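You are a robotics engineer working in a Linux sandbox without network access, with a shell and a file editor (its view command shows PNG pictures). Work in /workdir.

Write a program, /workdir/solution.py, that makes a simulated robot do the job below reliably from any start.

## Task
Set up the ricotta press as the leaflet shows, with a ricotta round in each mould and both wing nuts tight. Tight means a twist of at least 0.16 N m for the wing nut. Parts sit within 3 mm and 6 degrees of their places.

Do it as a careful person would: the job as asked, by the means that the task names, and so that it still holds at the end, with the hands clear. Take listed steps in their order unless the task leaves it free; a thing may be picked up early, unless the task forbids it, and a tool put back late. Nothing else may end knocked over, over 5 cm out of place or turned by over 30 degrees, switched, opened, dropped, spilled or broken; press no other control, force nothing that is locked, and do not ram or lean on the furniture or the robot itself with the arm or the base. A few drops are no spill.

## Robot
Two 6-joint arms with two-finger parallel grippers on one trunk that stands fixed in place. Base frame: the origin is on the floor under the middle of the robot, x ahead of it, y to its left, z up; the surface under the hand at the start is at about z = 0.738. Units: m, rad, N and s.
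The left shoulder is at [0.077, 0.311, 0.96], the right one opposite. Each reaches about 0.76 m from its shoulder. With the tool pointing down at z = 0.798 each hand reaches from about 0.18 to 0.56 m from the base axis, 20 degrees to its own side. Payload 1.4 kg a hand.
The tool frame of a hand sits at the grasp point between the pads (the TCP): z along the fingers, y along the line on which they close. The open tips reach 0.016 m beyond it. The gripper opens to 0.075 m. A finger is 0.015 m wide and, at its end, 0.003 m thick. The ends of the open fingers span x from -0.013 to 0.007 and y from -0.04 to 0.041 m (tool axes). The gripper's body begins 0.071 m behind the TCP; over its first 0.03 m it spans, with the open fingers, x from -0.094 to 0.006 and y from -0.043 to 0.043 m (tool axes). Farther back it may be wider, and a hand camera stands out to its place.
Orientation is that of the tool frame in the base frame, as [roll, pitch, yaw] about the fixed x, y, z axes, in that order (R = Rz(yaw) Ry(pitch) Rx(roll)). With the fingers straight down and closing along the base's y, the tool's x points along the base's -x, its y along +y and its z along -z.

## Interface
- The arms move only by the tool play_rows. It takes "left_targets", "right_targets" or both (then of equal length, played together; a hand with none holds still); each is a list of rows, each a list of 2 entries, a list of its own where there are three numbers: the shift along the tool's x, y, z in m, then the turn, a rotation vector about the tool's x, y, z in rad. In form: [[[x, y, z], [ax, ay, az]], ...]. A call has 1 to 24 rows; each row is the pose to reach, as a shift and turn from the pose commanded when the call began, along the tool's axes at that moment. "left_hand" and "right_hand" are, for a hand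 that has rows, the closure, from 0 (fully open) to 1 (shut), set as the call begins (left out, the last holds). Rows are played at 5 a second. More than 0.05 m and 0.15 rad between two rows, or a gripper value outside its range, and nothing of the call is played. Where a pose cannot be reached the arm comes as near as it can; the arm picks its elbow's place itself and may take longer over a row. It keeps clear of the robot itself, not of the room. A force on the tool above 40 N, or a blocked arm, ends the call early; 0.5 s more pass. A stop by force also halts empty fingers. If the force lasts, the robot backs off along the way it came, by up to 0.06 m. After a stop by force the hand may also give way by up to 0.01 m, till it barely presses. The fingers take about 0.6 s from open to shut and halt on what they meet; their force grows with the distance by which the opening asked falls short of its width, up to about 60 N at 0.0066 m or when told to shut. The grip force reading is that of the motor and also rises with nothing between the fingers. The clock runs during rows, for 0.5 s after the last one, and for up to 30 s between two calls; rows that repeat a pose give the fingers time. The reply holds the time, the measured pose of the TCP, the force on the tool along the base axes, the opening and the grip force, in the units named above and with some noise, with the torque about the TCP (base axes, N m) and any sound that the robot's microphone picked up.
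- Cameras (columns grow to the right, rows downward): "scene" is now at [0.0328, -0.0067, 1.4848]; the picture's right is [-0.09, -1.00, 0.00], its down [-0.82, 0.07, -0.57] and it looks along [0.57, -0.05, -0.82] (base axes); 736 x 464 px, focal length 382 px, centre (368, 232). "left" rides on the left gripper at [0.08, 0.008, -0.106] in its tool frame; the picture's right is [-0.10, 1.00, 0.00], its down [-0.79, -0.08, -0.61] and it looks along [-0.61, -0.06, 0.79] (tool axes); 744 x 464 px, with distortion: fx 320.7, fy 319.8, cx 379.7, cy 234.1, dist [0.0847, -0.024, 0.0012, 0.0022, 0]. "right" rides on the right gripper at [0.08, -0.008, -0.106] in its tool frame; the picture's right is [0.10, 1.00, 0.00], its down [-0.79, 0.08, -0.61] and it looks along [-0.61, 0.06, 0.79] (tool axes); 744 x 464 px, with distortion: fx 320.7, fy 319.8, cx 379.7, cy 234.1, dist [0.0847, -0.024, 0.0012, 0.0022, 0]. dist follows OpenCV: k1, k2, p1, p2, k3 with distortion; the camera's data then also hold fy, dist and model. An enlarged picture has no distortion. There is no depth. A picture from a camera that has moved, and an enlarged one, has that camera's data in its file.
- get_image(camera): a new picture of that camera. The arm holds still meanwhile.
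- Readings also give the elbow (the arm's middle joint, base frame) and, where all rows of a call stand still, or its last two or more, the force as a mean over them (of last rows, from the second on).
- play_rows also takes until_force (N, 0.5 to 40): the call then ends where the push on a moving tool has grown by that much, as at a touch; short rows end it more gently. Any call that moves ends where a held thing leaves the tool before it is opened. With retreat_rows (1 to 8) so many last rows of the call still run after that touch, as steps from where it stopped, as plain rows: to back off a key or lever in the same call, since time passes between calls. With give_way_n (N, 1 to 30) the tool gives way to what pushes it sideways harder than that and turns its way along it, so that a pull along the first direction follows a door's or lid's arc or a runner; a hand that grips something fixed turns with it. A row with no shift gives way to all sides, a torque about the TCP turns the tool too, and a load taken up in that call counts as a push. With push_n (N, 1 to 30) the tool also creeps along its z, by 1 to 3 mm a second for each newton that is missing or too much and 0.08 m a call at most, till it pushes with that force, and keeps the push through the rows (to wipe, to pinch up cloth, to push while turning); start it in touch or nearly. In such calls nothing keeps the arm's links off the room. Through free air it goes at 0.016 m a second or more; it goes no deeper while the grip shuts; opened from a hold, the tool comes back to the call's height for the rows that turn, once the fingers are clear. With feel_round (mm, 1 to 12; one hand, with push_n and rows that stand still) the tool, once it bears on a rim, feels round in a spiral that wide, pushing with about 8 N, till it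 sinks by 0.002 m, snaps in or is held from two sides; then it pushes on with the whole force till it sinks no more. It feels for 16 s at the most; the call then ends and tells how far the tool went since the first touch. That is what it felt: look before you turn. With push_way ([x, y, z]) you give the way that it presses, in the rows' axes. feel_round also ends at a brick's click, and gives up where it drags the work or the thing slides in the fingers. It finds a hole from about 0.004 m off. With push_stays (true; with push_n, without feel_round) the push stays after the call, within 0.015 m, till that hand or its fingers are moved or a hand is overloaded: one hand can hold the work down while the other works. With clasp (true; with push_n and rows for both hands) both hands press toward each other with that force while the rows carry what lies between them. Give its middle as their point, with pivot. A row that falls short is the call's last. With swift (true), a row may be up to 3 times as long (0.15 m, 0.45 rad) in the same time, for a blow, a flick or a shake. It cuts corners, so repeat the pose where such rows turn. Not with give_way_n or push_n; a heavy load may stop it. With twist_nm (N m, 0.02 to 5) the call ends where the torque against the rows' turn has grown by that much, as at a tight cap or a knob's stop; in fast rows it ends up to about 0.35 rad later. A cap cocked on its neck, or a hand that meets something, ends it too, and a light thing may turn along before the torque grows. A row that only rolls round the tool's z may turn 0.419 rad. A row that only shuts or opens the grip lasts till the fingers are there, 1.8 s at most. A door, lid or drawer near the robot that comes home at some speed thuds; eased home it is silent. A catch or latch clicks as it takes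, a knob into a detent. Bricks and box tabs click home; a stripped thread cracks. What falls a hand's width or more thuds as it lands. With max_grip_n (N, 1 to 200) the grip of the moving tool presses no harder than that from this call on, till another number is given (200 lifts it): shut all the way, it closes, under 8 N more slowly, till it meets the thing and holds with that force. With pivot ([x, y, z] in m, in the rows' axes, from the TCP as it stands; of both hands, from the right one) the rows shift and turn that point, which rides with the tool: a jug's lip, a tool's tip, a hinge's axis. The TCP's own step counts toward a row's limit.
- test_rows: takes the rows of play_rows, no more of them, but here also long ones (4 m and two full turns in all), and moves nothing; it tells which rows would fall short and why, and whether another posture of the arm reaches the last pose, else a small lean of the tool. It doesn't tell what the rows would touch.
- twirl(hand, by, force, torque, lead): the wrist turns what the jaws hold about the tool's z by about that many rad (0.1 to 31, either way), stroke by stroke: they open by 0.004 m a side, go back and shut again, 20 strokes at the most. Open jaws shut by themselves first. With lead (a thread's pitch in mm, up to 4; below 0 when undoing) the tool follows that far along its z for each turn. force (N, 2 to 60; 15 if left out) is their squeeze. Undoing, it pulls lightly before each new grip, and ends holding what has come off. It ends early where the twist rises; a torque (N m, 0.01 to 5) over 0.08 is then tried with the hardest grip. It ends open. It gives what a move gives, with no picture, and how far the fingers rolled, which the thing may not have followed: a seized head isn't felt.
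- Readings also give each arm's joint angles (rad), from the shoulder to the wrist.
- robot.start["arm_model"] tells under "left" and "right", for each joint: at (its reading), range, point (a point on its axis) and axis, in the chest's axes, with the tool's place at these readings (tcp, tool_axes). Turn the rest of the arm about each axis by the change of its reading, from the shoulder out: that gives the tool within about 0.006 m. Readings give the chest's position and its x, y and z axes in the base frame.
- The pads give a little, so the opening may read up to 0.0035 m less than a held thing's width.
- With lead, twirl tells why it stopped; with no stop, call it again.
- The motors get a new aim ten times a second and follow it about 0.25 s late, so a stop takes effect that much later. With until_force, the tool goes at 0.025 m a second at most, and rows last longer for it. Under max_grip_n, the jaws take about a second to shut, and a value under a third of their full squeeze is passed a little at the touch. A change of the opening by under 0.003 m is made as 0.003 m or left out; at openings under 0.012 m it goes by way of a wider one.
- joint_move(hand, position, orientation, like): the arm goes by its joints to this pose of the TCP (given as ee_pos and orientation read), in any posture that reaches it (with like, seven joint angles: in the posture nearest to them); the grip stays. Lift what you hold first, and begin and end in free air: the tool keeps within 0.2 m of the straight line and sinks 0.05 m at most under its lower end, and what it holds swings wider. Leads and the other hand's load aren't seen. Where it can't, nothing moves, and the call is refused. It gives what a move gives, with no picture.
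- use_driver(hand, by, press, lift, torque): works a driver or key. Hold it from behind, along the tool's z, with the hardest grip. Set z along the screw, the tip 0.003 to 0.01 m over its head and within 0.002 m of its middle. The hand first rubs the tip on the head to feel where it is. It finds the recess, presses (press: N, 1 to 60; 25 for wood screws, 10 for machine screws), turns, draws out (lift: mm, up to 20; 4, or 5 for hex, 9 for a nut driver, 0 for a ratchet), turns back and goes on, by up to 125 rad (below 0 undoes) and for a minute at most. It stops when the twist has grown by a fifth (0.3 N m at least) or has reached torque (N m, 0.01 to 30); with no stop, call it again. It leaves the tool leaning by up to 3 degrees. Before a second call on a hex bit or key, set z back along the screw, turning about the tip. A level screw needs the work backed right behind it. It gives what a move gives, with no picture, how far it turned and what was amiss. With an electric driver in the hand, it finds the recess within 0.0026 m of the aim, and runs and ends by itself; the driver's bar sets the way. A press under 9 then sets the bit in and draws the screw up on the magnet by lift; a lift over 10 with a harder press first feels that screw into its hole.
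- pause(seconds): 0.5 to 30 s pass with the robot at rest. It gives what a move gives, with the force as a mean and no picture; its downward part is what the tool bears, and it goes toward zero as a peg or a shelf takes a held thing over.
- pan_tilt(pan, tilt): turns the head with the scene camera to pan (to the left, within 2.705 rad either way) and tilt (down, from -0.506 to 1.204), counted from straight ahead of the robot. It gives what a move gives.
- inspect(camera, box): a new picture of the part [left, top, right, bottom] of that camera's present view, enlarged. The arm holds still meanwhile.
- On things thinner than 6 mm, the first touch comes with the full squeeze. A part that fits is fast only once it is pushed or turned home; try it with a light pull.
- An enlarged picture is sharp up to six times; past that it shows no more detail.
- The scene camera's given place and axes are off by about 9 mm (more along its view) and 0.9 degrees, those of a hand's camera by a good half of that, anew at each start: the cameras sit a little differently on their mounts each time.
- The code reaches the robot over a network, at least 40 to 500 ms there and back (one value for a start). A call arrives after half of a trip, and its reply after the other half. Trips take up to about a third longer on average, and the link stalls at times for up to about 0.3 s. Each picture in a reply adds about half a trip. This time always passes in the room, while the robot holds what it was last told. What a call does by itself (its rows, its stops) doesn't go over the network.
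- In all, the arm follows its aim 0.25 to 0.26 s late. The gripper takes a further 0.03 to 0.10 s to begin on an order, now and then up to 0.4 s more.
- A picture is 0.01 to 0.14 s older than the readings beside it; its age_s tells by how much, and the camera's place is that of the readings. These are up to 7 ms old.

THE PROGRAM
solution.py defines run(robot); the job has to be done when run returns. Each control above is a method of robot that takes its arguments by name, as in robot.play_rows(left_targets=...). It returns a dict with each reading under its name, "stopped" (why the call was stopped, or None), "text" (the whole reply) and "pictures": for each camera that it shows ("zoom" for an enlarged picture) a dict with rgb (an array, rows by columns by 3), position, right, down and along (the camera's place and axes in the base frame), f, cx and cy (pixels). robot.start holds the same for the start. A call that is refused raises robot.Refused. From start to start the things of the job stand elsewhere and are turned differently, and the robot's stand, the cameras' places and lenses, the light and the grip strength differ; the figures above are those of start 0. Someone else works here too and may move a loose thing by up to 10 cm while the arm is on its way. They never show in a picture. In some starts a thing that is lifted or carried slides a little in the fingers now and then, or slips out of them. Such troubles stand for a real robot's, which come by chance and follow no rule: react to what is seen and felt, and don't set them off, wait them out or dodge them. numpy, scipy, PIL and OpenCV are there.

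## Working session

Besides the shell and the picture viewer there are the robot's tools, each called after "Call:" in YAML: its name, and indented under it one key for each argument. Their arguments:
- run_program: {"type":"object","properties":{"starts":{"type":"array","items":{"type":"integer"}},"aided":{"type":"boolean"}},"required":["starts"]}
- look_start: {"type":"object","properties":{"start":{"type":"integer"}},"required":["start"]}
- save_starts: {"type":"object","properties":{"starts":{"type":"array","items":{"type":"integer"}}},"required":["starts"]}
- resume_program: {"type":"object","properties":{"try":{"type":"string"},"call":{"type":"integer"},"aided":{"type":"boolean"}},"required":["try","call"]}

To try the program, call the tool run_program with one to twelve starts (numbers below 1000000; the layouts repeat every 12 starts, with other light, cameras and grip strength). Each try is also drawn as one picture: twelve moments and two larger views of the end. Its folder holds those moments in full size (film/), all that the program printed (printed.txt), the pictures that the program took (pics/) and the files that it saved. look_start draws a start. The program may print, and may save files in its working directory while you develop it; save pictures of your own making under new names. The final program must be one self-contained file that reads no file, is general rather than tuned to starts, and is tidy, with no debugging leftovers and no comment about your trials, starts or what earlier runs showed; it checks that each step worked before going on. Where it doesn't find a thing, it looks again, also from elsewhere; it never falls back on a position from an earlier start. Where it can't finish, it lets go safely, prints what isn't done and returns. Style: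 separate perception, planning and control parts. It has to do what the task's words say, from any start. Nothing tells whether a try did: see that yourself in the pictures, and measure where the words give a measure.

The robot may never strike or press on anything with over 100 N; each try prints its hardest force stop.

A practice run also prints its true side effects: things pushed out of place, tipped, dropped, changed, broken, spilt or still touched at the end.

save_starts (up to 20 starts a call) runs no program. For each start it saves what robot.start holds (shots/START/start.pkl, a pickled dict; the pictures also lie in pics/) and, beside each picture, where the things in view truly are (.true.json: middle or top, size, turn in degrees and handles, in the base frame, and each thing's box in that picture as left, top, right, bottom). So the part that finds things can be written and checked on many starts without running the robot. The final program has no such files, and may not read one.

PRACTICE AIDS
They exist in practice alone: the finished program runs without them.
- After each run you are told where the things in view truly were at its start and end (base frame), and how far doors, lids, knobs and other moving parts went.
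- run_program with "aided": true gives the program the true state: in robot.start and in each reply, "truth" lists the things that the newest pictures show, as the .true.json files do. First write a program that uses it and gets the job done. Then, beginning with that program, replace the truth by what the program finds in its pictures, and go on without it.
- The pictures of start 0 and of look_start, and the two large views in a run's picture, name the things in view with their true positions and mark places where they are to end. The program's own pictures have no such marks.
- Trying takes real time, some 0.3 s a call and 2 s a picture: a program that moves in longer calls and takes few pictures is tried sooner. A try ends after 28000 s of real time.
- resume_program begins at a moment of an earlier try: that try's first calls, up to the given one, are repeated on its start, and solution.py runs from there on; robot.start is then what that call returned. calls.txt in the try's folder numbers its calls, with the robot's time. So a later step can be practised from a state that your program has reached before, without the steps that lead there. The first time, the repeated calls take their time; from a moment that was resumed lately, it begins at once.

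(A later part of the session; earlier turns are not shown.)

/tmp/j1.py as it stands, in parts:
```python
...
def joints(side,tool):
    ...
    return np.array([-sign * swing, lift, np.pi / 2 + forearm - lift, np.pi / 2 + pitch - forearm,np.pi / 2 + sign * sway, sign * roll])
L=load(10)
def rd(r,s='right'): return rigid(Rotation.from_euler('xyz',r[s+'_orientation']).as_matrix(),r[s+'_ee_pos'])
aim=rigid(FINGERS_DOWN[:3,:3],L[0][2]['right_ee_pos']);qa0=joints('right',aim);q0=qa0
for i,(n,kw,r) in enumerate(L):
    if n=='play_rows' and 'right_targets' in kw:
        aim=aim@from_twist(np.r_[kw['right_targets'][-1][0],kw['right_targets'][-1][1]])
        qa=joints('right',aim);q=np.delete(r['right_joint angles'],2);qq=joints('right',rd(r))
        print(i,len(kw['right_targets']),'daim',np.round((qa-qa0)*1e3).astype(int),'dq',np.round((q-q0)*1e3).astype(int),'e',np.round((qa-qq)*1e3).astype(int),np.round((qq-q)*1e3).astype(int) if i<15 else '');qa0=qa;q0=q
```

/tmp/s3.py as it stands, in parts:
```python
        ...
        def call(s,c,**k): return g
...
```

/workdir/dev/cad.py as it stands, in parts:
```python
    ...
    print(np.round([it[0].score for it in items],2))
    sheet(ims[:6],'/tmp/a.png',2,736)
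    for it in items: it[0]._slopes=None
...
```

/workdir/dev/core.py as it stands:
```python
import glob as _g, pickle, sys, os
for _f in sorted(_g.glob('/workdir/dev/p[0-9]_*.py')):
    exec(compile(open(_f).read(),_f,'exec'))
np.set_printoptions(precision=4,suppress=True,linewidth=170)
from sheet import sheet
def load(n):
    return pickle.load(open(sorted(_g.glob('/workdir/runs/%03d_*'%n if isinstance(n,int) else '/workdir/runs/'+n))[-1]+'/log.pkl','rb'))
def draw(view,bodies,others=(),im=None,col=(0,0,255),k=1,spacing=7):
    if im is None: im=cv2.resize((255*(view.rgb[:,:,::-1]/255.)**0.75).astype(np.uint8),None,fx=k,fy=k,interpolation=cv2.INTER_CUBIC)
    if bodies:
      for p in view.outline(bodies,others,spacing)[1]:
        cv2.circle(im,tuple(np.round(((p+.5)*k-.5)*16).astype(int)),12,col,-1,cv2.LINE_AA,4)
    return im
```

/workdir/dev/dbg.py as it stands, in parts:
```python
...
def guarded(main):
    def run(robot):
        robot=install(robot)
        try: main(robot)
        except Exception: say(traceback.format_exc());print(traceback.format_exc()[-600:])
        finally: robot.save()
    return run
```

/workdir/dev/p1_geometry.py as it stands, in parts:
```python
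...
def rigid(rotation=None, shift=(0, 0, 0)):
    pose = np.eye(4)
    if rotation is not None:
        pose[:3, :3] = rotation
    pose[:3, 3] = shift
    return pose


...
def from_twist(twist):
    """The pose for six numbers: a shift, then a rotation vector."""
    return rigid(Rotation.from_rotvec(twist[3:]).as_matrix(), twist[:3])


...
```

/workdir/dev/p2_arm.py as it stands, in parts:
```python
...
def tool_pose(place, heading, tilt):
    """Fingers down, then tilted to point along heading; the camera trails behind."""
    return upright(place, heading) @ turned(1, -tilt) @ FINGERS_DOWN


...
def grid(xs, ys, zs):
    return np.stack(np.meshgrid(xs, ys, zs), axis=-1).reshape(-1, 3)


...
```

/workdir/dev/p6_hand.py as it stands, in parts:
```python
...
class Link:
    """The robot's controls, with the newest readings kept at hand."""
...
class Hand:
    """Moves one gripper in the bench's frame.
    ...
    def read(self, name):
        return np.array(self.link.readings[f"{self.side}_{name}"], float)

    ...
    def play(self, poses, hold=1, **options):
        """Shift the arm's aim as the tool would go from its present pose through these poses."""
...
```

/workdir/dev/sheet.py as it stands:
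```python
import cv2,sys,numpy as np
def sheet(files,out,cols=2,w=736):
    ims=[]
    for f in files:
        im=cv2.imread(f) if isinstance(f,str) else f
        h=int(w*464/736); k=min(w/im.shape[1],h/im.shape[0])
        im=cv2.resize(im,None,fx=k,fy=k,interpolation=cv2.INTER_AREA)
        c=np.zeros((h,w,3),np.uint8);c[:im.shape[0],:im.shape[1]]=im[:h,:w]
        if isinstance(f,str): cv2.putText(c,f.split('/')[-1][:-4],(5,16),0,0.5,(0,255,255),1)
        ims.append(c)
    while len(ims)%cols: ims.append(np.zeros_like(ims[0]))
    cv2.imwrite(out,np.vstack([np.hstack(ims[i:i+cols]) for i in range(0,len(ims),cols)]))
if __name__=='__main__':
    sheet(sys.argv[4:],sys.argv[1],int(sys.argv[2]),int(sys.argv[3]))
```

```bash
cd /workdir; cat > solution.py <<'E'
import sys; sys.path.insert(0,'/workdir/dev')
from dbg import *
def run(robot): guarded(main)(robot)
def main(robot):
    link=Link(robot);h=Hand(link,'right')
    h.go([tool_pose([.44,-.28,.92],0,0)])
    def step(d,hold=1): h.play([rigid(None,np.array(d)*MM)@h.pose],hold=hold)
    for ax in (2,0,1):
        for sg in (-1,1,-1):
            for k in range(10): step(sg*1.5*np.eye(3)[ax])
        link.call('pause',seconds=3)
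    rng=np.random.default_rng(0)
    for k in range(30):
        step(rng.normal(size=3)*3)
        if k%3==0: link.call('pause',seconds=2)
    for k in range(30):
        d=rng.normal(size=3)*3;p=h.pose
        ps=[rigid(None,(d+a*np.array(v))*MM)@p for a,v in zip([6,-5,4,-3,2,-1.2,0],[[1,1,1],[1,1,1],[1,1,1],[1,1,1],[1,1,1],[1,1,1],[1,1,1]])]
        h.play(ps)
E
```

```text
(no output)
```

Call:
run_program:
  starts: [3]

```text
start 3: the program ran to its end; ended at 267 s after 164 calls; force stops 0; side effects: none; picture: runs/012_start3/film.png
truly, at the start (base frame, m): press base middle [0.453, 0.01, 0.836], turned 71.0 degrees; cheese mould middle [0.581, 0.341, 0.778], turned -103.0 degrees; ricotta round middle [0.491, 0.362, 0.77], turned -103.0 degrees; wooden follower middle [0.401, 0.382, 0.773], turned -103.0 degrees; rod spacer middle [0.474, -0.283, 0.757], turned -102.0 degrees; cheese mould middle [0.562, 0.254, 0.778], turned -103.0 degrees; ricotta round middle [0.471, 0.274, 0.77], turned -103.0 degrees; wooden follower middle [0.381, 0.295, 0.773], turned -103.0 degrees; rod spacer middle [0.542, -0.298, 0.757], turned -102.0 degrees; pressing bar middle [0.451, -0.214, 0.755], turned -12.0 degrees; wing nut middle [0.401, -0.267, 0.758], turned -102.0 degrees; wing nut middle [0.334, -0.252, 0.758], turned -102.0 degrees; press bar tray middle [0.444, -0.247, 0.748], turned -102.0 degrees; curd tray middle [0.481, 0.318, 0.748], turned -103.0 degrees
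truly, at the end (base frame, m): press base middle [0.453, 0.01, 0.836], turned 71.0 degrees; cheese mould middle [0.581, 0.341, 0.778], turned -103.0 degrees; ricotta round middle [0.491, 0.362, 0.77], turned -103.0 degrees; wooden follower middle [0.401, 0.382, 0.773], turned -103.0 degrees; rod spacer middle [0.474, -0.283, 0.757], turned -102.0 degrees; cheese mould middle [0.562, 0.254, 0.778], turned -103.0 degrees; ricotta round middle [0.471, 0.274, 0.77], turned -103.0 degrees; wooden follower middle [0.381, 0.295, 0.773], turned -103.0 degrees; rod spacer middle [0.542, -0.298, 0.757], turned -102.0 degrees; pressing bar middle [0.451, -0.214, 0.755], turned -12.0 degrees; wing nut middle [0.401, -0.267, 0.758], turned -102.0 degrees; wing nut middle [0.334, -0.252, 0.758], turned -102.0 degrees; press bar tray middle [0.444, -0.247, 0.748], turned -102.0 degrees; curd tray middle [0.481, 0.318, 0.748], turned -103.0 degrees
```

```bash
cd /workdir/dev; sed -i 's/^L=load(10)/L=load(int(sys.argv[1]))/' /tmp/j1.py; cat > /tmp/j3.py <<'E'
import sys;sys.path.insert(0,'/workdir/dev')
exec(open('/tmp/j1.py').read().split('aim=rigid')[0])
import matplotlib; matplotlib.use('Agg'); import matplotlib.pyplot as plt
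aim=rigid(FINGERS_DOWN[:3,:3],L[0][2]['right_ee_pos']);A=[];Q=[];P=[];PA=[]
for i,(n,kw,r) in enumerate(L[1:]):
    if n=='play_rows': aim=aim@from_twist(np.r_[kw['right_targets'][-1][0],kw['right_targets'][-1][1]])
    A.append(joints('right',aim));Q.append(np.delete(r['right_joint angles'],2));P.append(rd(r)[:3,3]);PA.append(aim[:3,3])
A,Q,P,PA=map(np.array,(A,Q,P,PA))
f,ax=plt.subplots(9,1,figsize=(18,16))
for j in range(6): ax[j].plot((A[:,j]-Q[0,j])*1e3,'.-');ax[j].plot((Q[:,j]-Q[0,j])*1e3,'.-');ax[j].plot((A[:,j]-Q[:,j])*1e3,'k-');ax[j].grid()
for j in range(3): ax[6+j].plot((PA[:,j]-P[0,j])*1e3,'.-');ax[6+j].plot((P[:,j]-P[0,j])*1e3,'.-');ax[6+j].plot((PA[:,j]-P[:,j])*1e3,'k-');ax[6+j].grid()
plt.tight_layout();plt.savefig('/tmp/a.png',dpi=90)
E
python3 /tmp/j3.py 12
```

```text
Traceback (most recent call last):
  File "/tmp/j3.py", line 3, in <module>
    import matplotlib; matplotlib.use('Agg'); import matplotlib.pyplot as plt
    ^^^^^^^^^^^^^^^^^
ModuleNotFoundError: No module named 'matplotlib'
```

View /tmp/a.png

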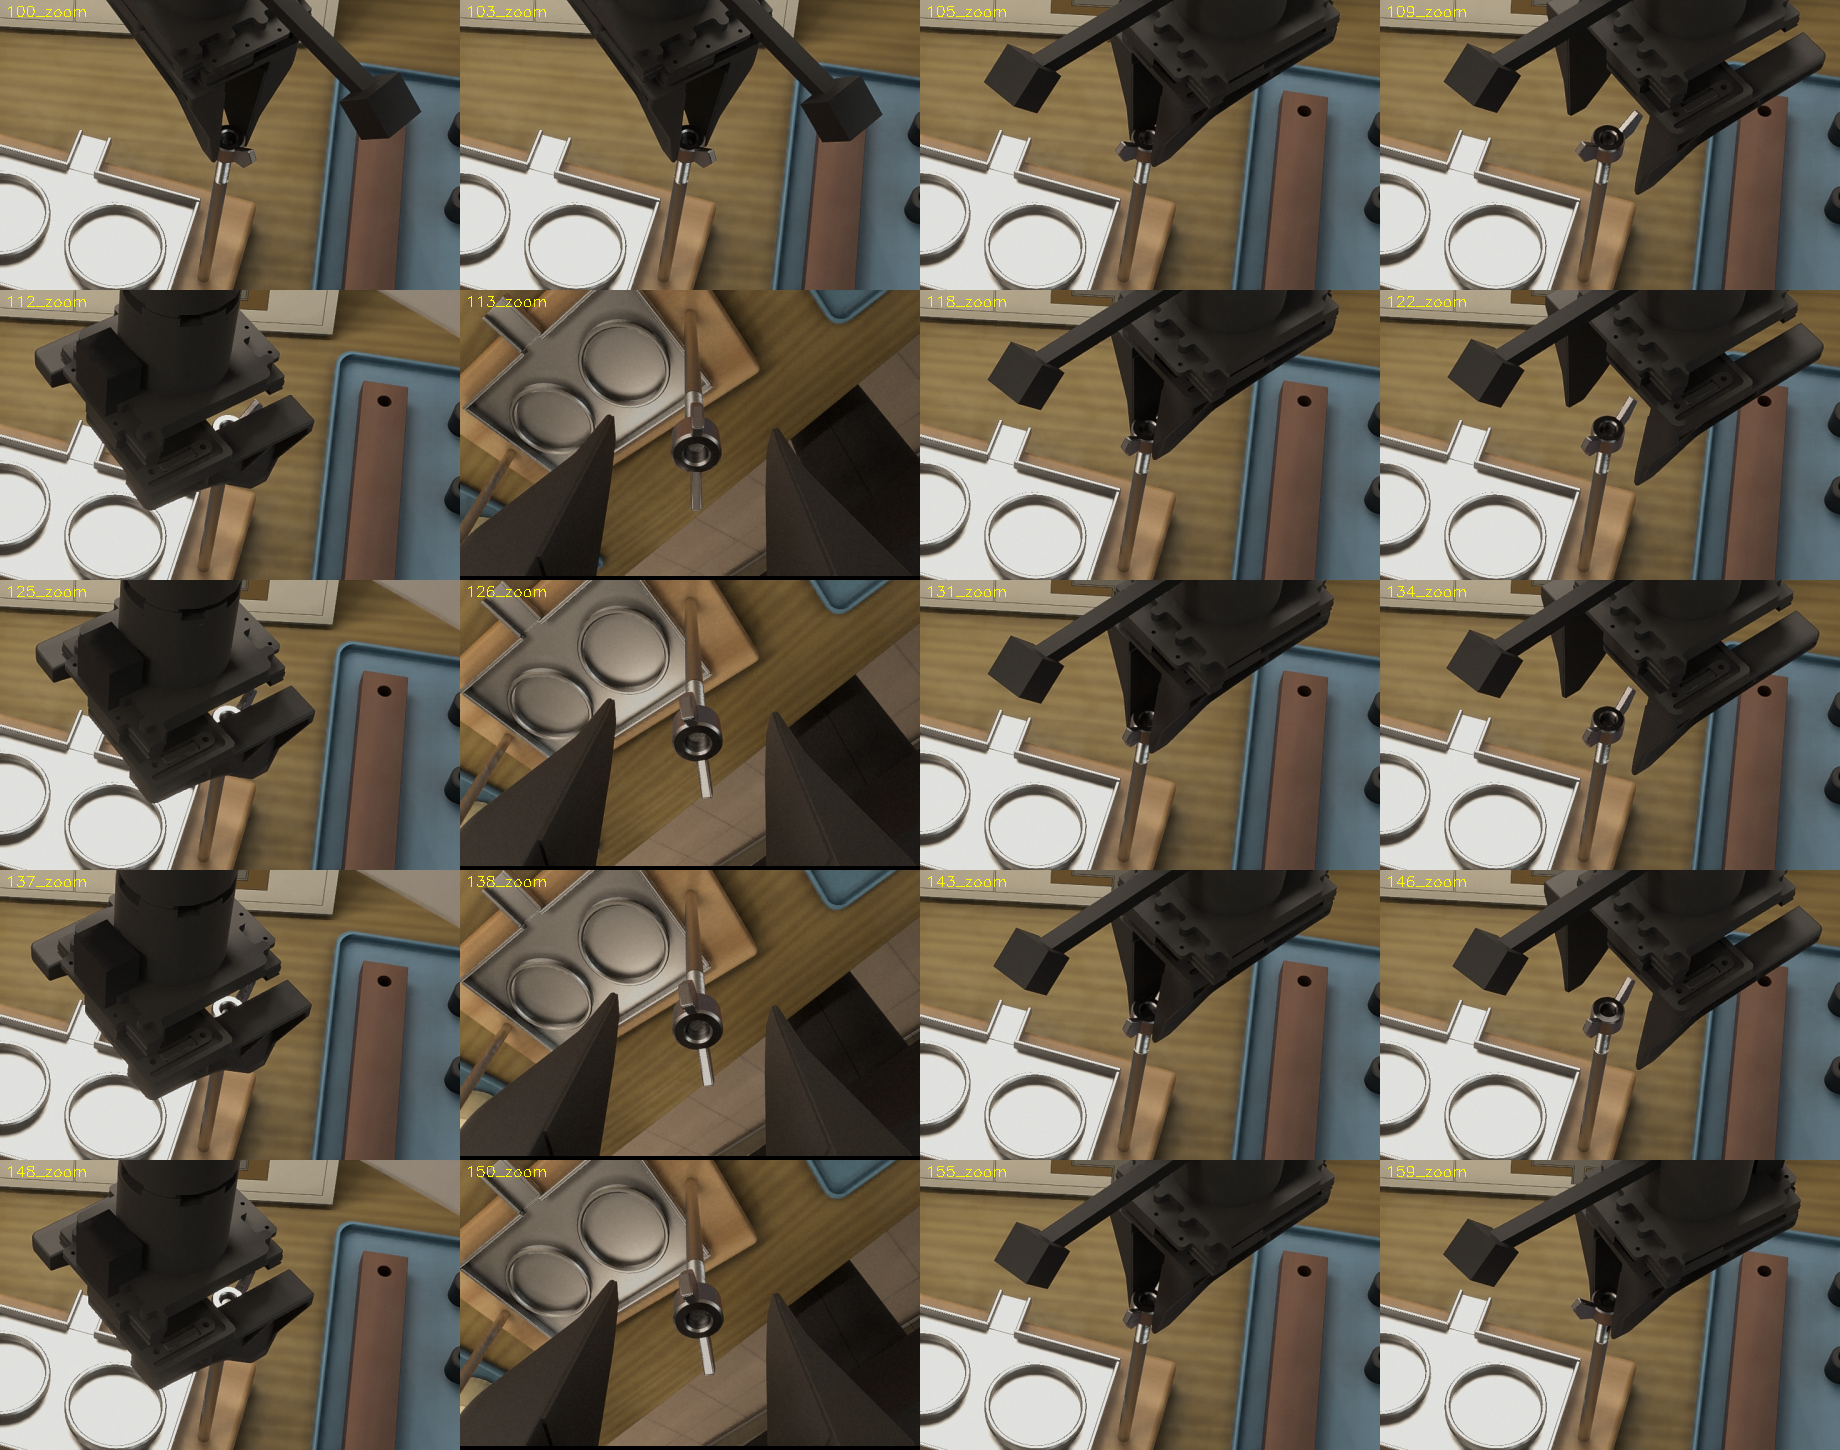

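```bash
cd /workdir/dev; cat > plot.py <<'E'
import cv2,numpy as np
def plot(panels,out,w=1500,h=130):
    ims=[]
    for name,curves in panels:
        im=np.full((h,w,3),255,np.uint8);lo=min(np.nanmin(c) for c in curves);hi=max(np.nanmax(c) for c in curves)+1e-9
        Y=lambda v:int(h-5-(v-lo)/(hi-lo)*(h-10))
        cv2.line(im,(0,Y(0)),(w,Y(0)),(200,200,200));cv2.line(im,(0,h-1),(w,h-1),(0,0,0))
        for c,col in zip(curves,[(255,0,0),(0,0,255),(0,0,0),(0,160,0)]):
            pts=np.array([(60+i*(w-70)/len(c),Y(v)) for i,v in enumerate(c)],np.int32)
            cv2.polylines(im,[pts],False,col,1,cv2.LINE_AA)
            for p in pts: cv2.circle(im,tuple(int(a) for a in p),1,col,-1)
        for t,y in(('%.1f'%hi,14),(name,h//2),('%.1f'%lo,h-6)): cv2.putText(im,t,(2,y),0,.45,(0,0,0))
        ims.append(im)
    cv2.imwrite(out,np.vstack(ims))
E
cat > /tmp/j3.py <<'E'
import sys;sys.path.insert(0,'/workdir/dev')
exec(open('/tmp/j1.py').read().split('aim=rigid')[0])
from plot import plot
aim=rigid(FINGERS_DOWN[:3,:3],L[0][2]['right_ee_pos']);A=[];Q=[];P=[];PA=[]
for i,(n,kw,r) in enumerate(L[1:]):
    if n=='play_rows': aim=aim@from_twist(np.r_[kw['right_targets'][-1][0],kw['right_targets'][-1][1]])
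    A.append(joints('right',aim));Q.append(np.delete(r['right_joint angles'],2));P.append(rd(r)[:3,3]);PA.append(aim[:3,3])
A,Q,P,PA=map(np.array,(A,Q,P,PA))
plot([('J%d'%(j+1),[(A[:,j]-Q[:,j])*1e3]) for j in range(6)]+[('xyz'[j],[(PA[:,j]-P[0,j])*1e3,(P[:,j]-P[0,j])*1e3,(PA[:,j]-P[:,j])*1e3]) for j in range(3)],'/tmp/a.png')
E
python3 /tmp/j3.py 12
```

```text
(no output)
```

View /tmp/a.png

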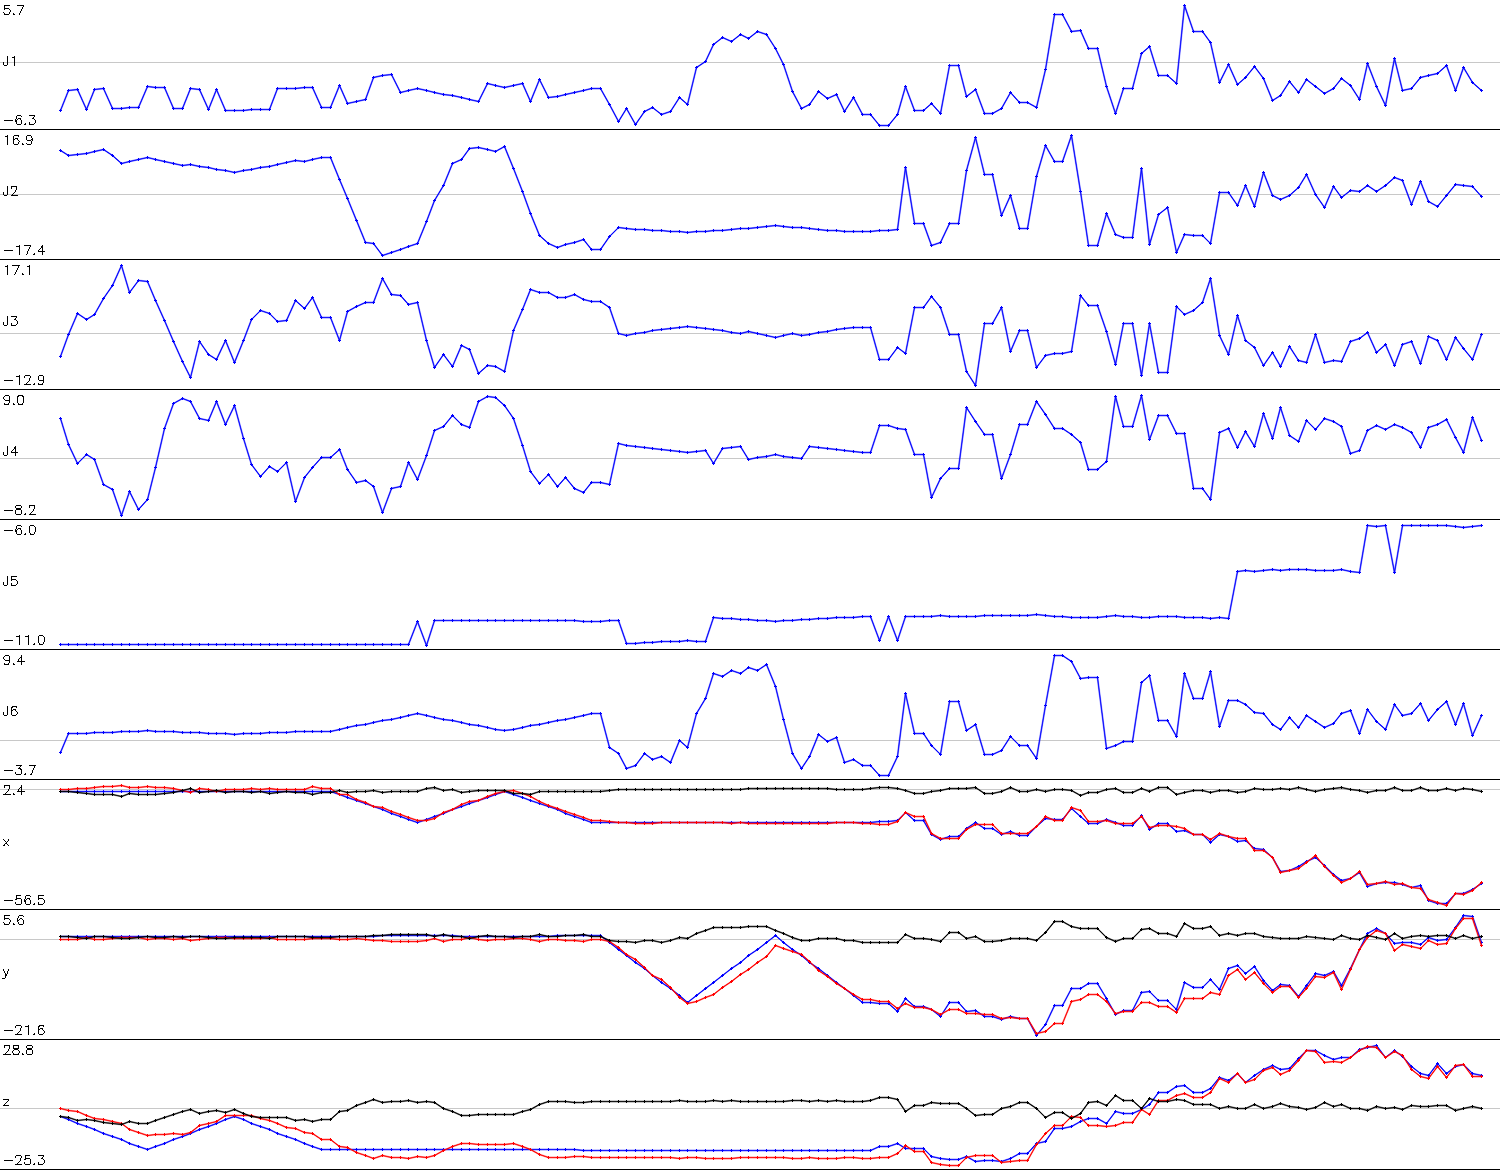

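```bash
cd /workdir/dev
cat > /tmp/l.py <<'E'
import json,numpy as np
for n in range(12):
    T=json.load(open('/workdir/shots/%d/pics/000_scene.true.json'%n))['things'];d={t['name']:t for t in T}
    p=d['press base'];out=[]
    for k in('curd tray','press bar tray'):
        t=d[k];a=np.radians(t['yaw']);R=np.array([[np.cos(a),-np.sin(a)],[np.sin(a),np.cos(a)]])
        c=np.array([[i*t['size'][0]/2,j*t['size'][1]/2] for i in(-1,1) for j in(-1,1)])@R.T+t['centre'][:2]
        inner=c[np.argsort(np.abs(c[:,1]-p['centre'][1]))[:2]];inner=inner[np.argsort(inner[:,0])];out.append(np.round(inner,3).tolist())
    print(n,p['centre'][:2],p['yaw'],round(p['size'][0]/.24,3),out)
E
python3 /tmp/l.py; cat /tmp/s3.py | head -50; python3 sheet.py /tmp/a.png 4 460 $(for i in 0 1 2 3 4 5 6 7 8 9 10 11; do ls ../runs/009_start$i/pics/*scene.png | tail -1; done)
```

```text
0 [0.494, -0.077] 61.0 0.925 [[[0.404, 0.121], [0.708, 0.148]], [[0.349, -0.259], [0.641, -0.305]]]
1 [0.501, 0.029] -78.0 1.05 [[[0.35, 0.192], [0.664, 0.192]], [[0.344, -0.131], [0.64, -0.216]]]
2 [0.535, -0.015] 149.0 1.058 [[[0.377, 0.239], [0.675, 0.131]], [[0.367, -0.211], [0.664, -0.19]]]
3 [0.453, 0.01] 71.0 1.071 [[[0.317, 0.256], [0.601, 0.19]], [[0.302, -0.144], [0.615, -0.21]]]
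4 [0.509, 0.125] -51.0 1.008 [[[0.324, 0.35], [0.608, 0.305]], [[0.374, -0.082], [0.688, -0.049]]]
5 [0.471, 0.001] 20.0 0.963 [[[0.392, 0.137], [0.68, 0.138]], [[0.316, -0.199], [0.618, -0.199]]]
6 [0.493, -0.075] -102.0 1.05 [[[0.368, 0.092], [0.668, 0.071]], [[0.327, -0.283], [0.622, -0.294]]]
7 [0.447, -0.099] 166.0 1.058 [[[0.323, 0.088], [0.622, 0.077]], [[0.265, -0.271], [0.574, -0.271]]]
8 [0.488, -0.076] 92.0 1.05 [[[0.363, 0.109], [0.653, 0.084]], [[0.292, -0.297], [0.592, -0.276]]]
9 [0.482, -0.056] -96.0 1.054 [[[0.315, 0.137], [0.629, 0.132]], [[0.341, -0.203], [0.635, -0.244]]]
10 [0.471, 0.014] -62.0 0.979 [[[0.302, 0.203], [0.589, 0.223]], [[0.324, -0.18], [0.641, -0.174]]]
11 [0.566, -0.177] -102.0 1.075 [[[0.33, 0.088], [0.62, -0.001]], [[0.322, -0.33], [0.599, -0.35]]]
import sys,time; sys.path.insert(0,'/workdir/dev')
from cad import *
import core
NAME={'cheese mould':'mould','ricotta round':'round','wooden follower':'follower','pressing bar':'bar','rod spacer':'spacer','wing nut':'nut','press base':'press','curd tray':'tray','press bar tray':'tray'}
for n in range(12):
    t0=time.time()
    log=load('009_start%d'%n);vs=[v for v in views_of(log) if v.cam=='scene']
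    g=[r for c,k,r in log if c=='get_image'][0];truth=g['truth']
    class L:
        def call(s,c,**k): return g
    b=Bench();S=Surveyor(L(),b)
    def vo(p):
        y=p[:,1];return vs[3] if y.max()-y.min()>1 else vs[0] if y.mean()>.1 else vs[2] if y.mean()<-.1 else vs[1]
    S.view_of=vo
    S.survey_press();S.survey_trays();S.survey_parts()
    tp=[t for t in truth if t['name']=='press base'][0];st=tp['size'][0]/.24
    out={};sc=[]
    for o in b.loose+[b.press]:
        v=vo(o.place[None]+[[0,0,0]]) if o.kind!='press' else vs[1]
        v=vs[1] if o.kind=='press' else vs[0] if o.place[1]>b.press.place[1] else vs[2]
        grp=[o] if o.kind!='press' else b.assembly()
        f=refine([v],grp,o.pose,[.03,.03,.04,.01,.01,.03],blurs=(2,2,1.5,1.5,1,1,1));z=(f.motion@o.pose)[2,3]
        out.setdefault(o.kind,[]).append((b.scale*(S.eye[2]-o.place[2])/(S.eye[2]-z)/st-1)*100)
        if o.kind!='press': sc.append(S.examine(v,o.kind,o.pose)[0])
    print(n,'%.1f'%((b.scale/st-1)*100),{k[:2]:round(float(np.mean(x)),1) for k,x in out.items() if k not in('nut','spacer')},np.round(sc,2),'table %.0f'%((b.table-tp['foot_top_z'][0])*1e3))
```

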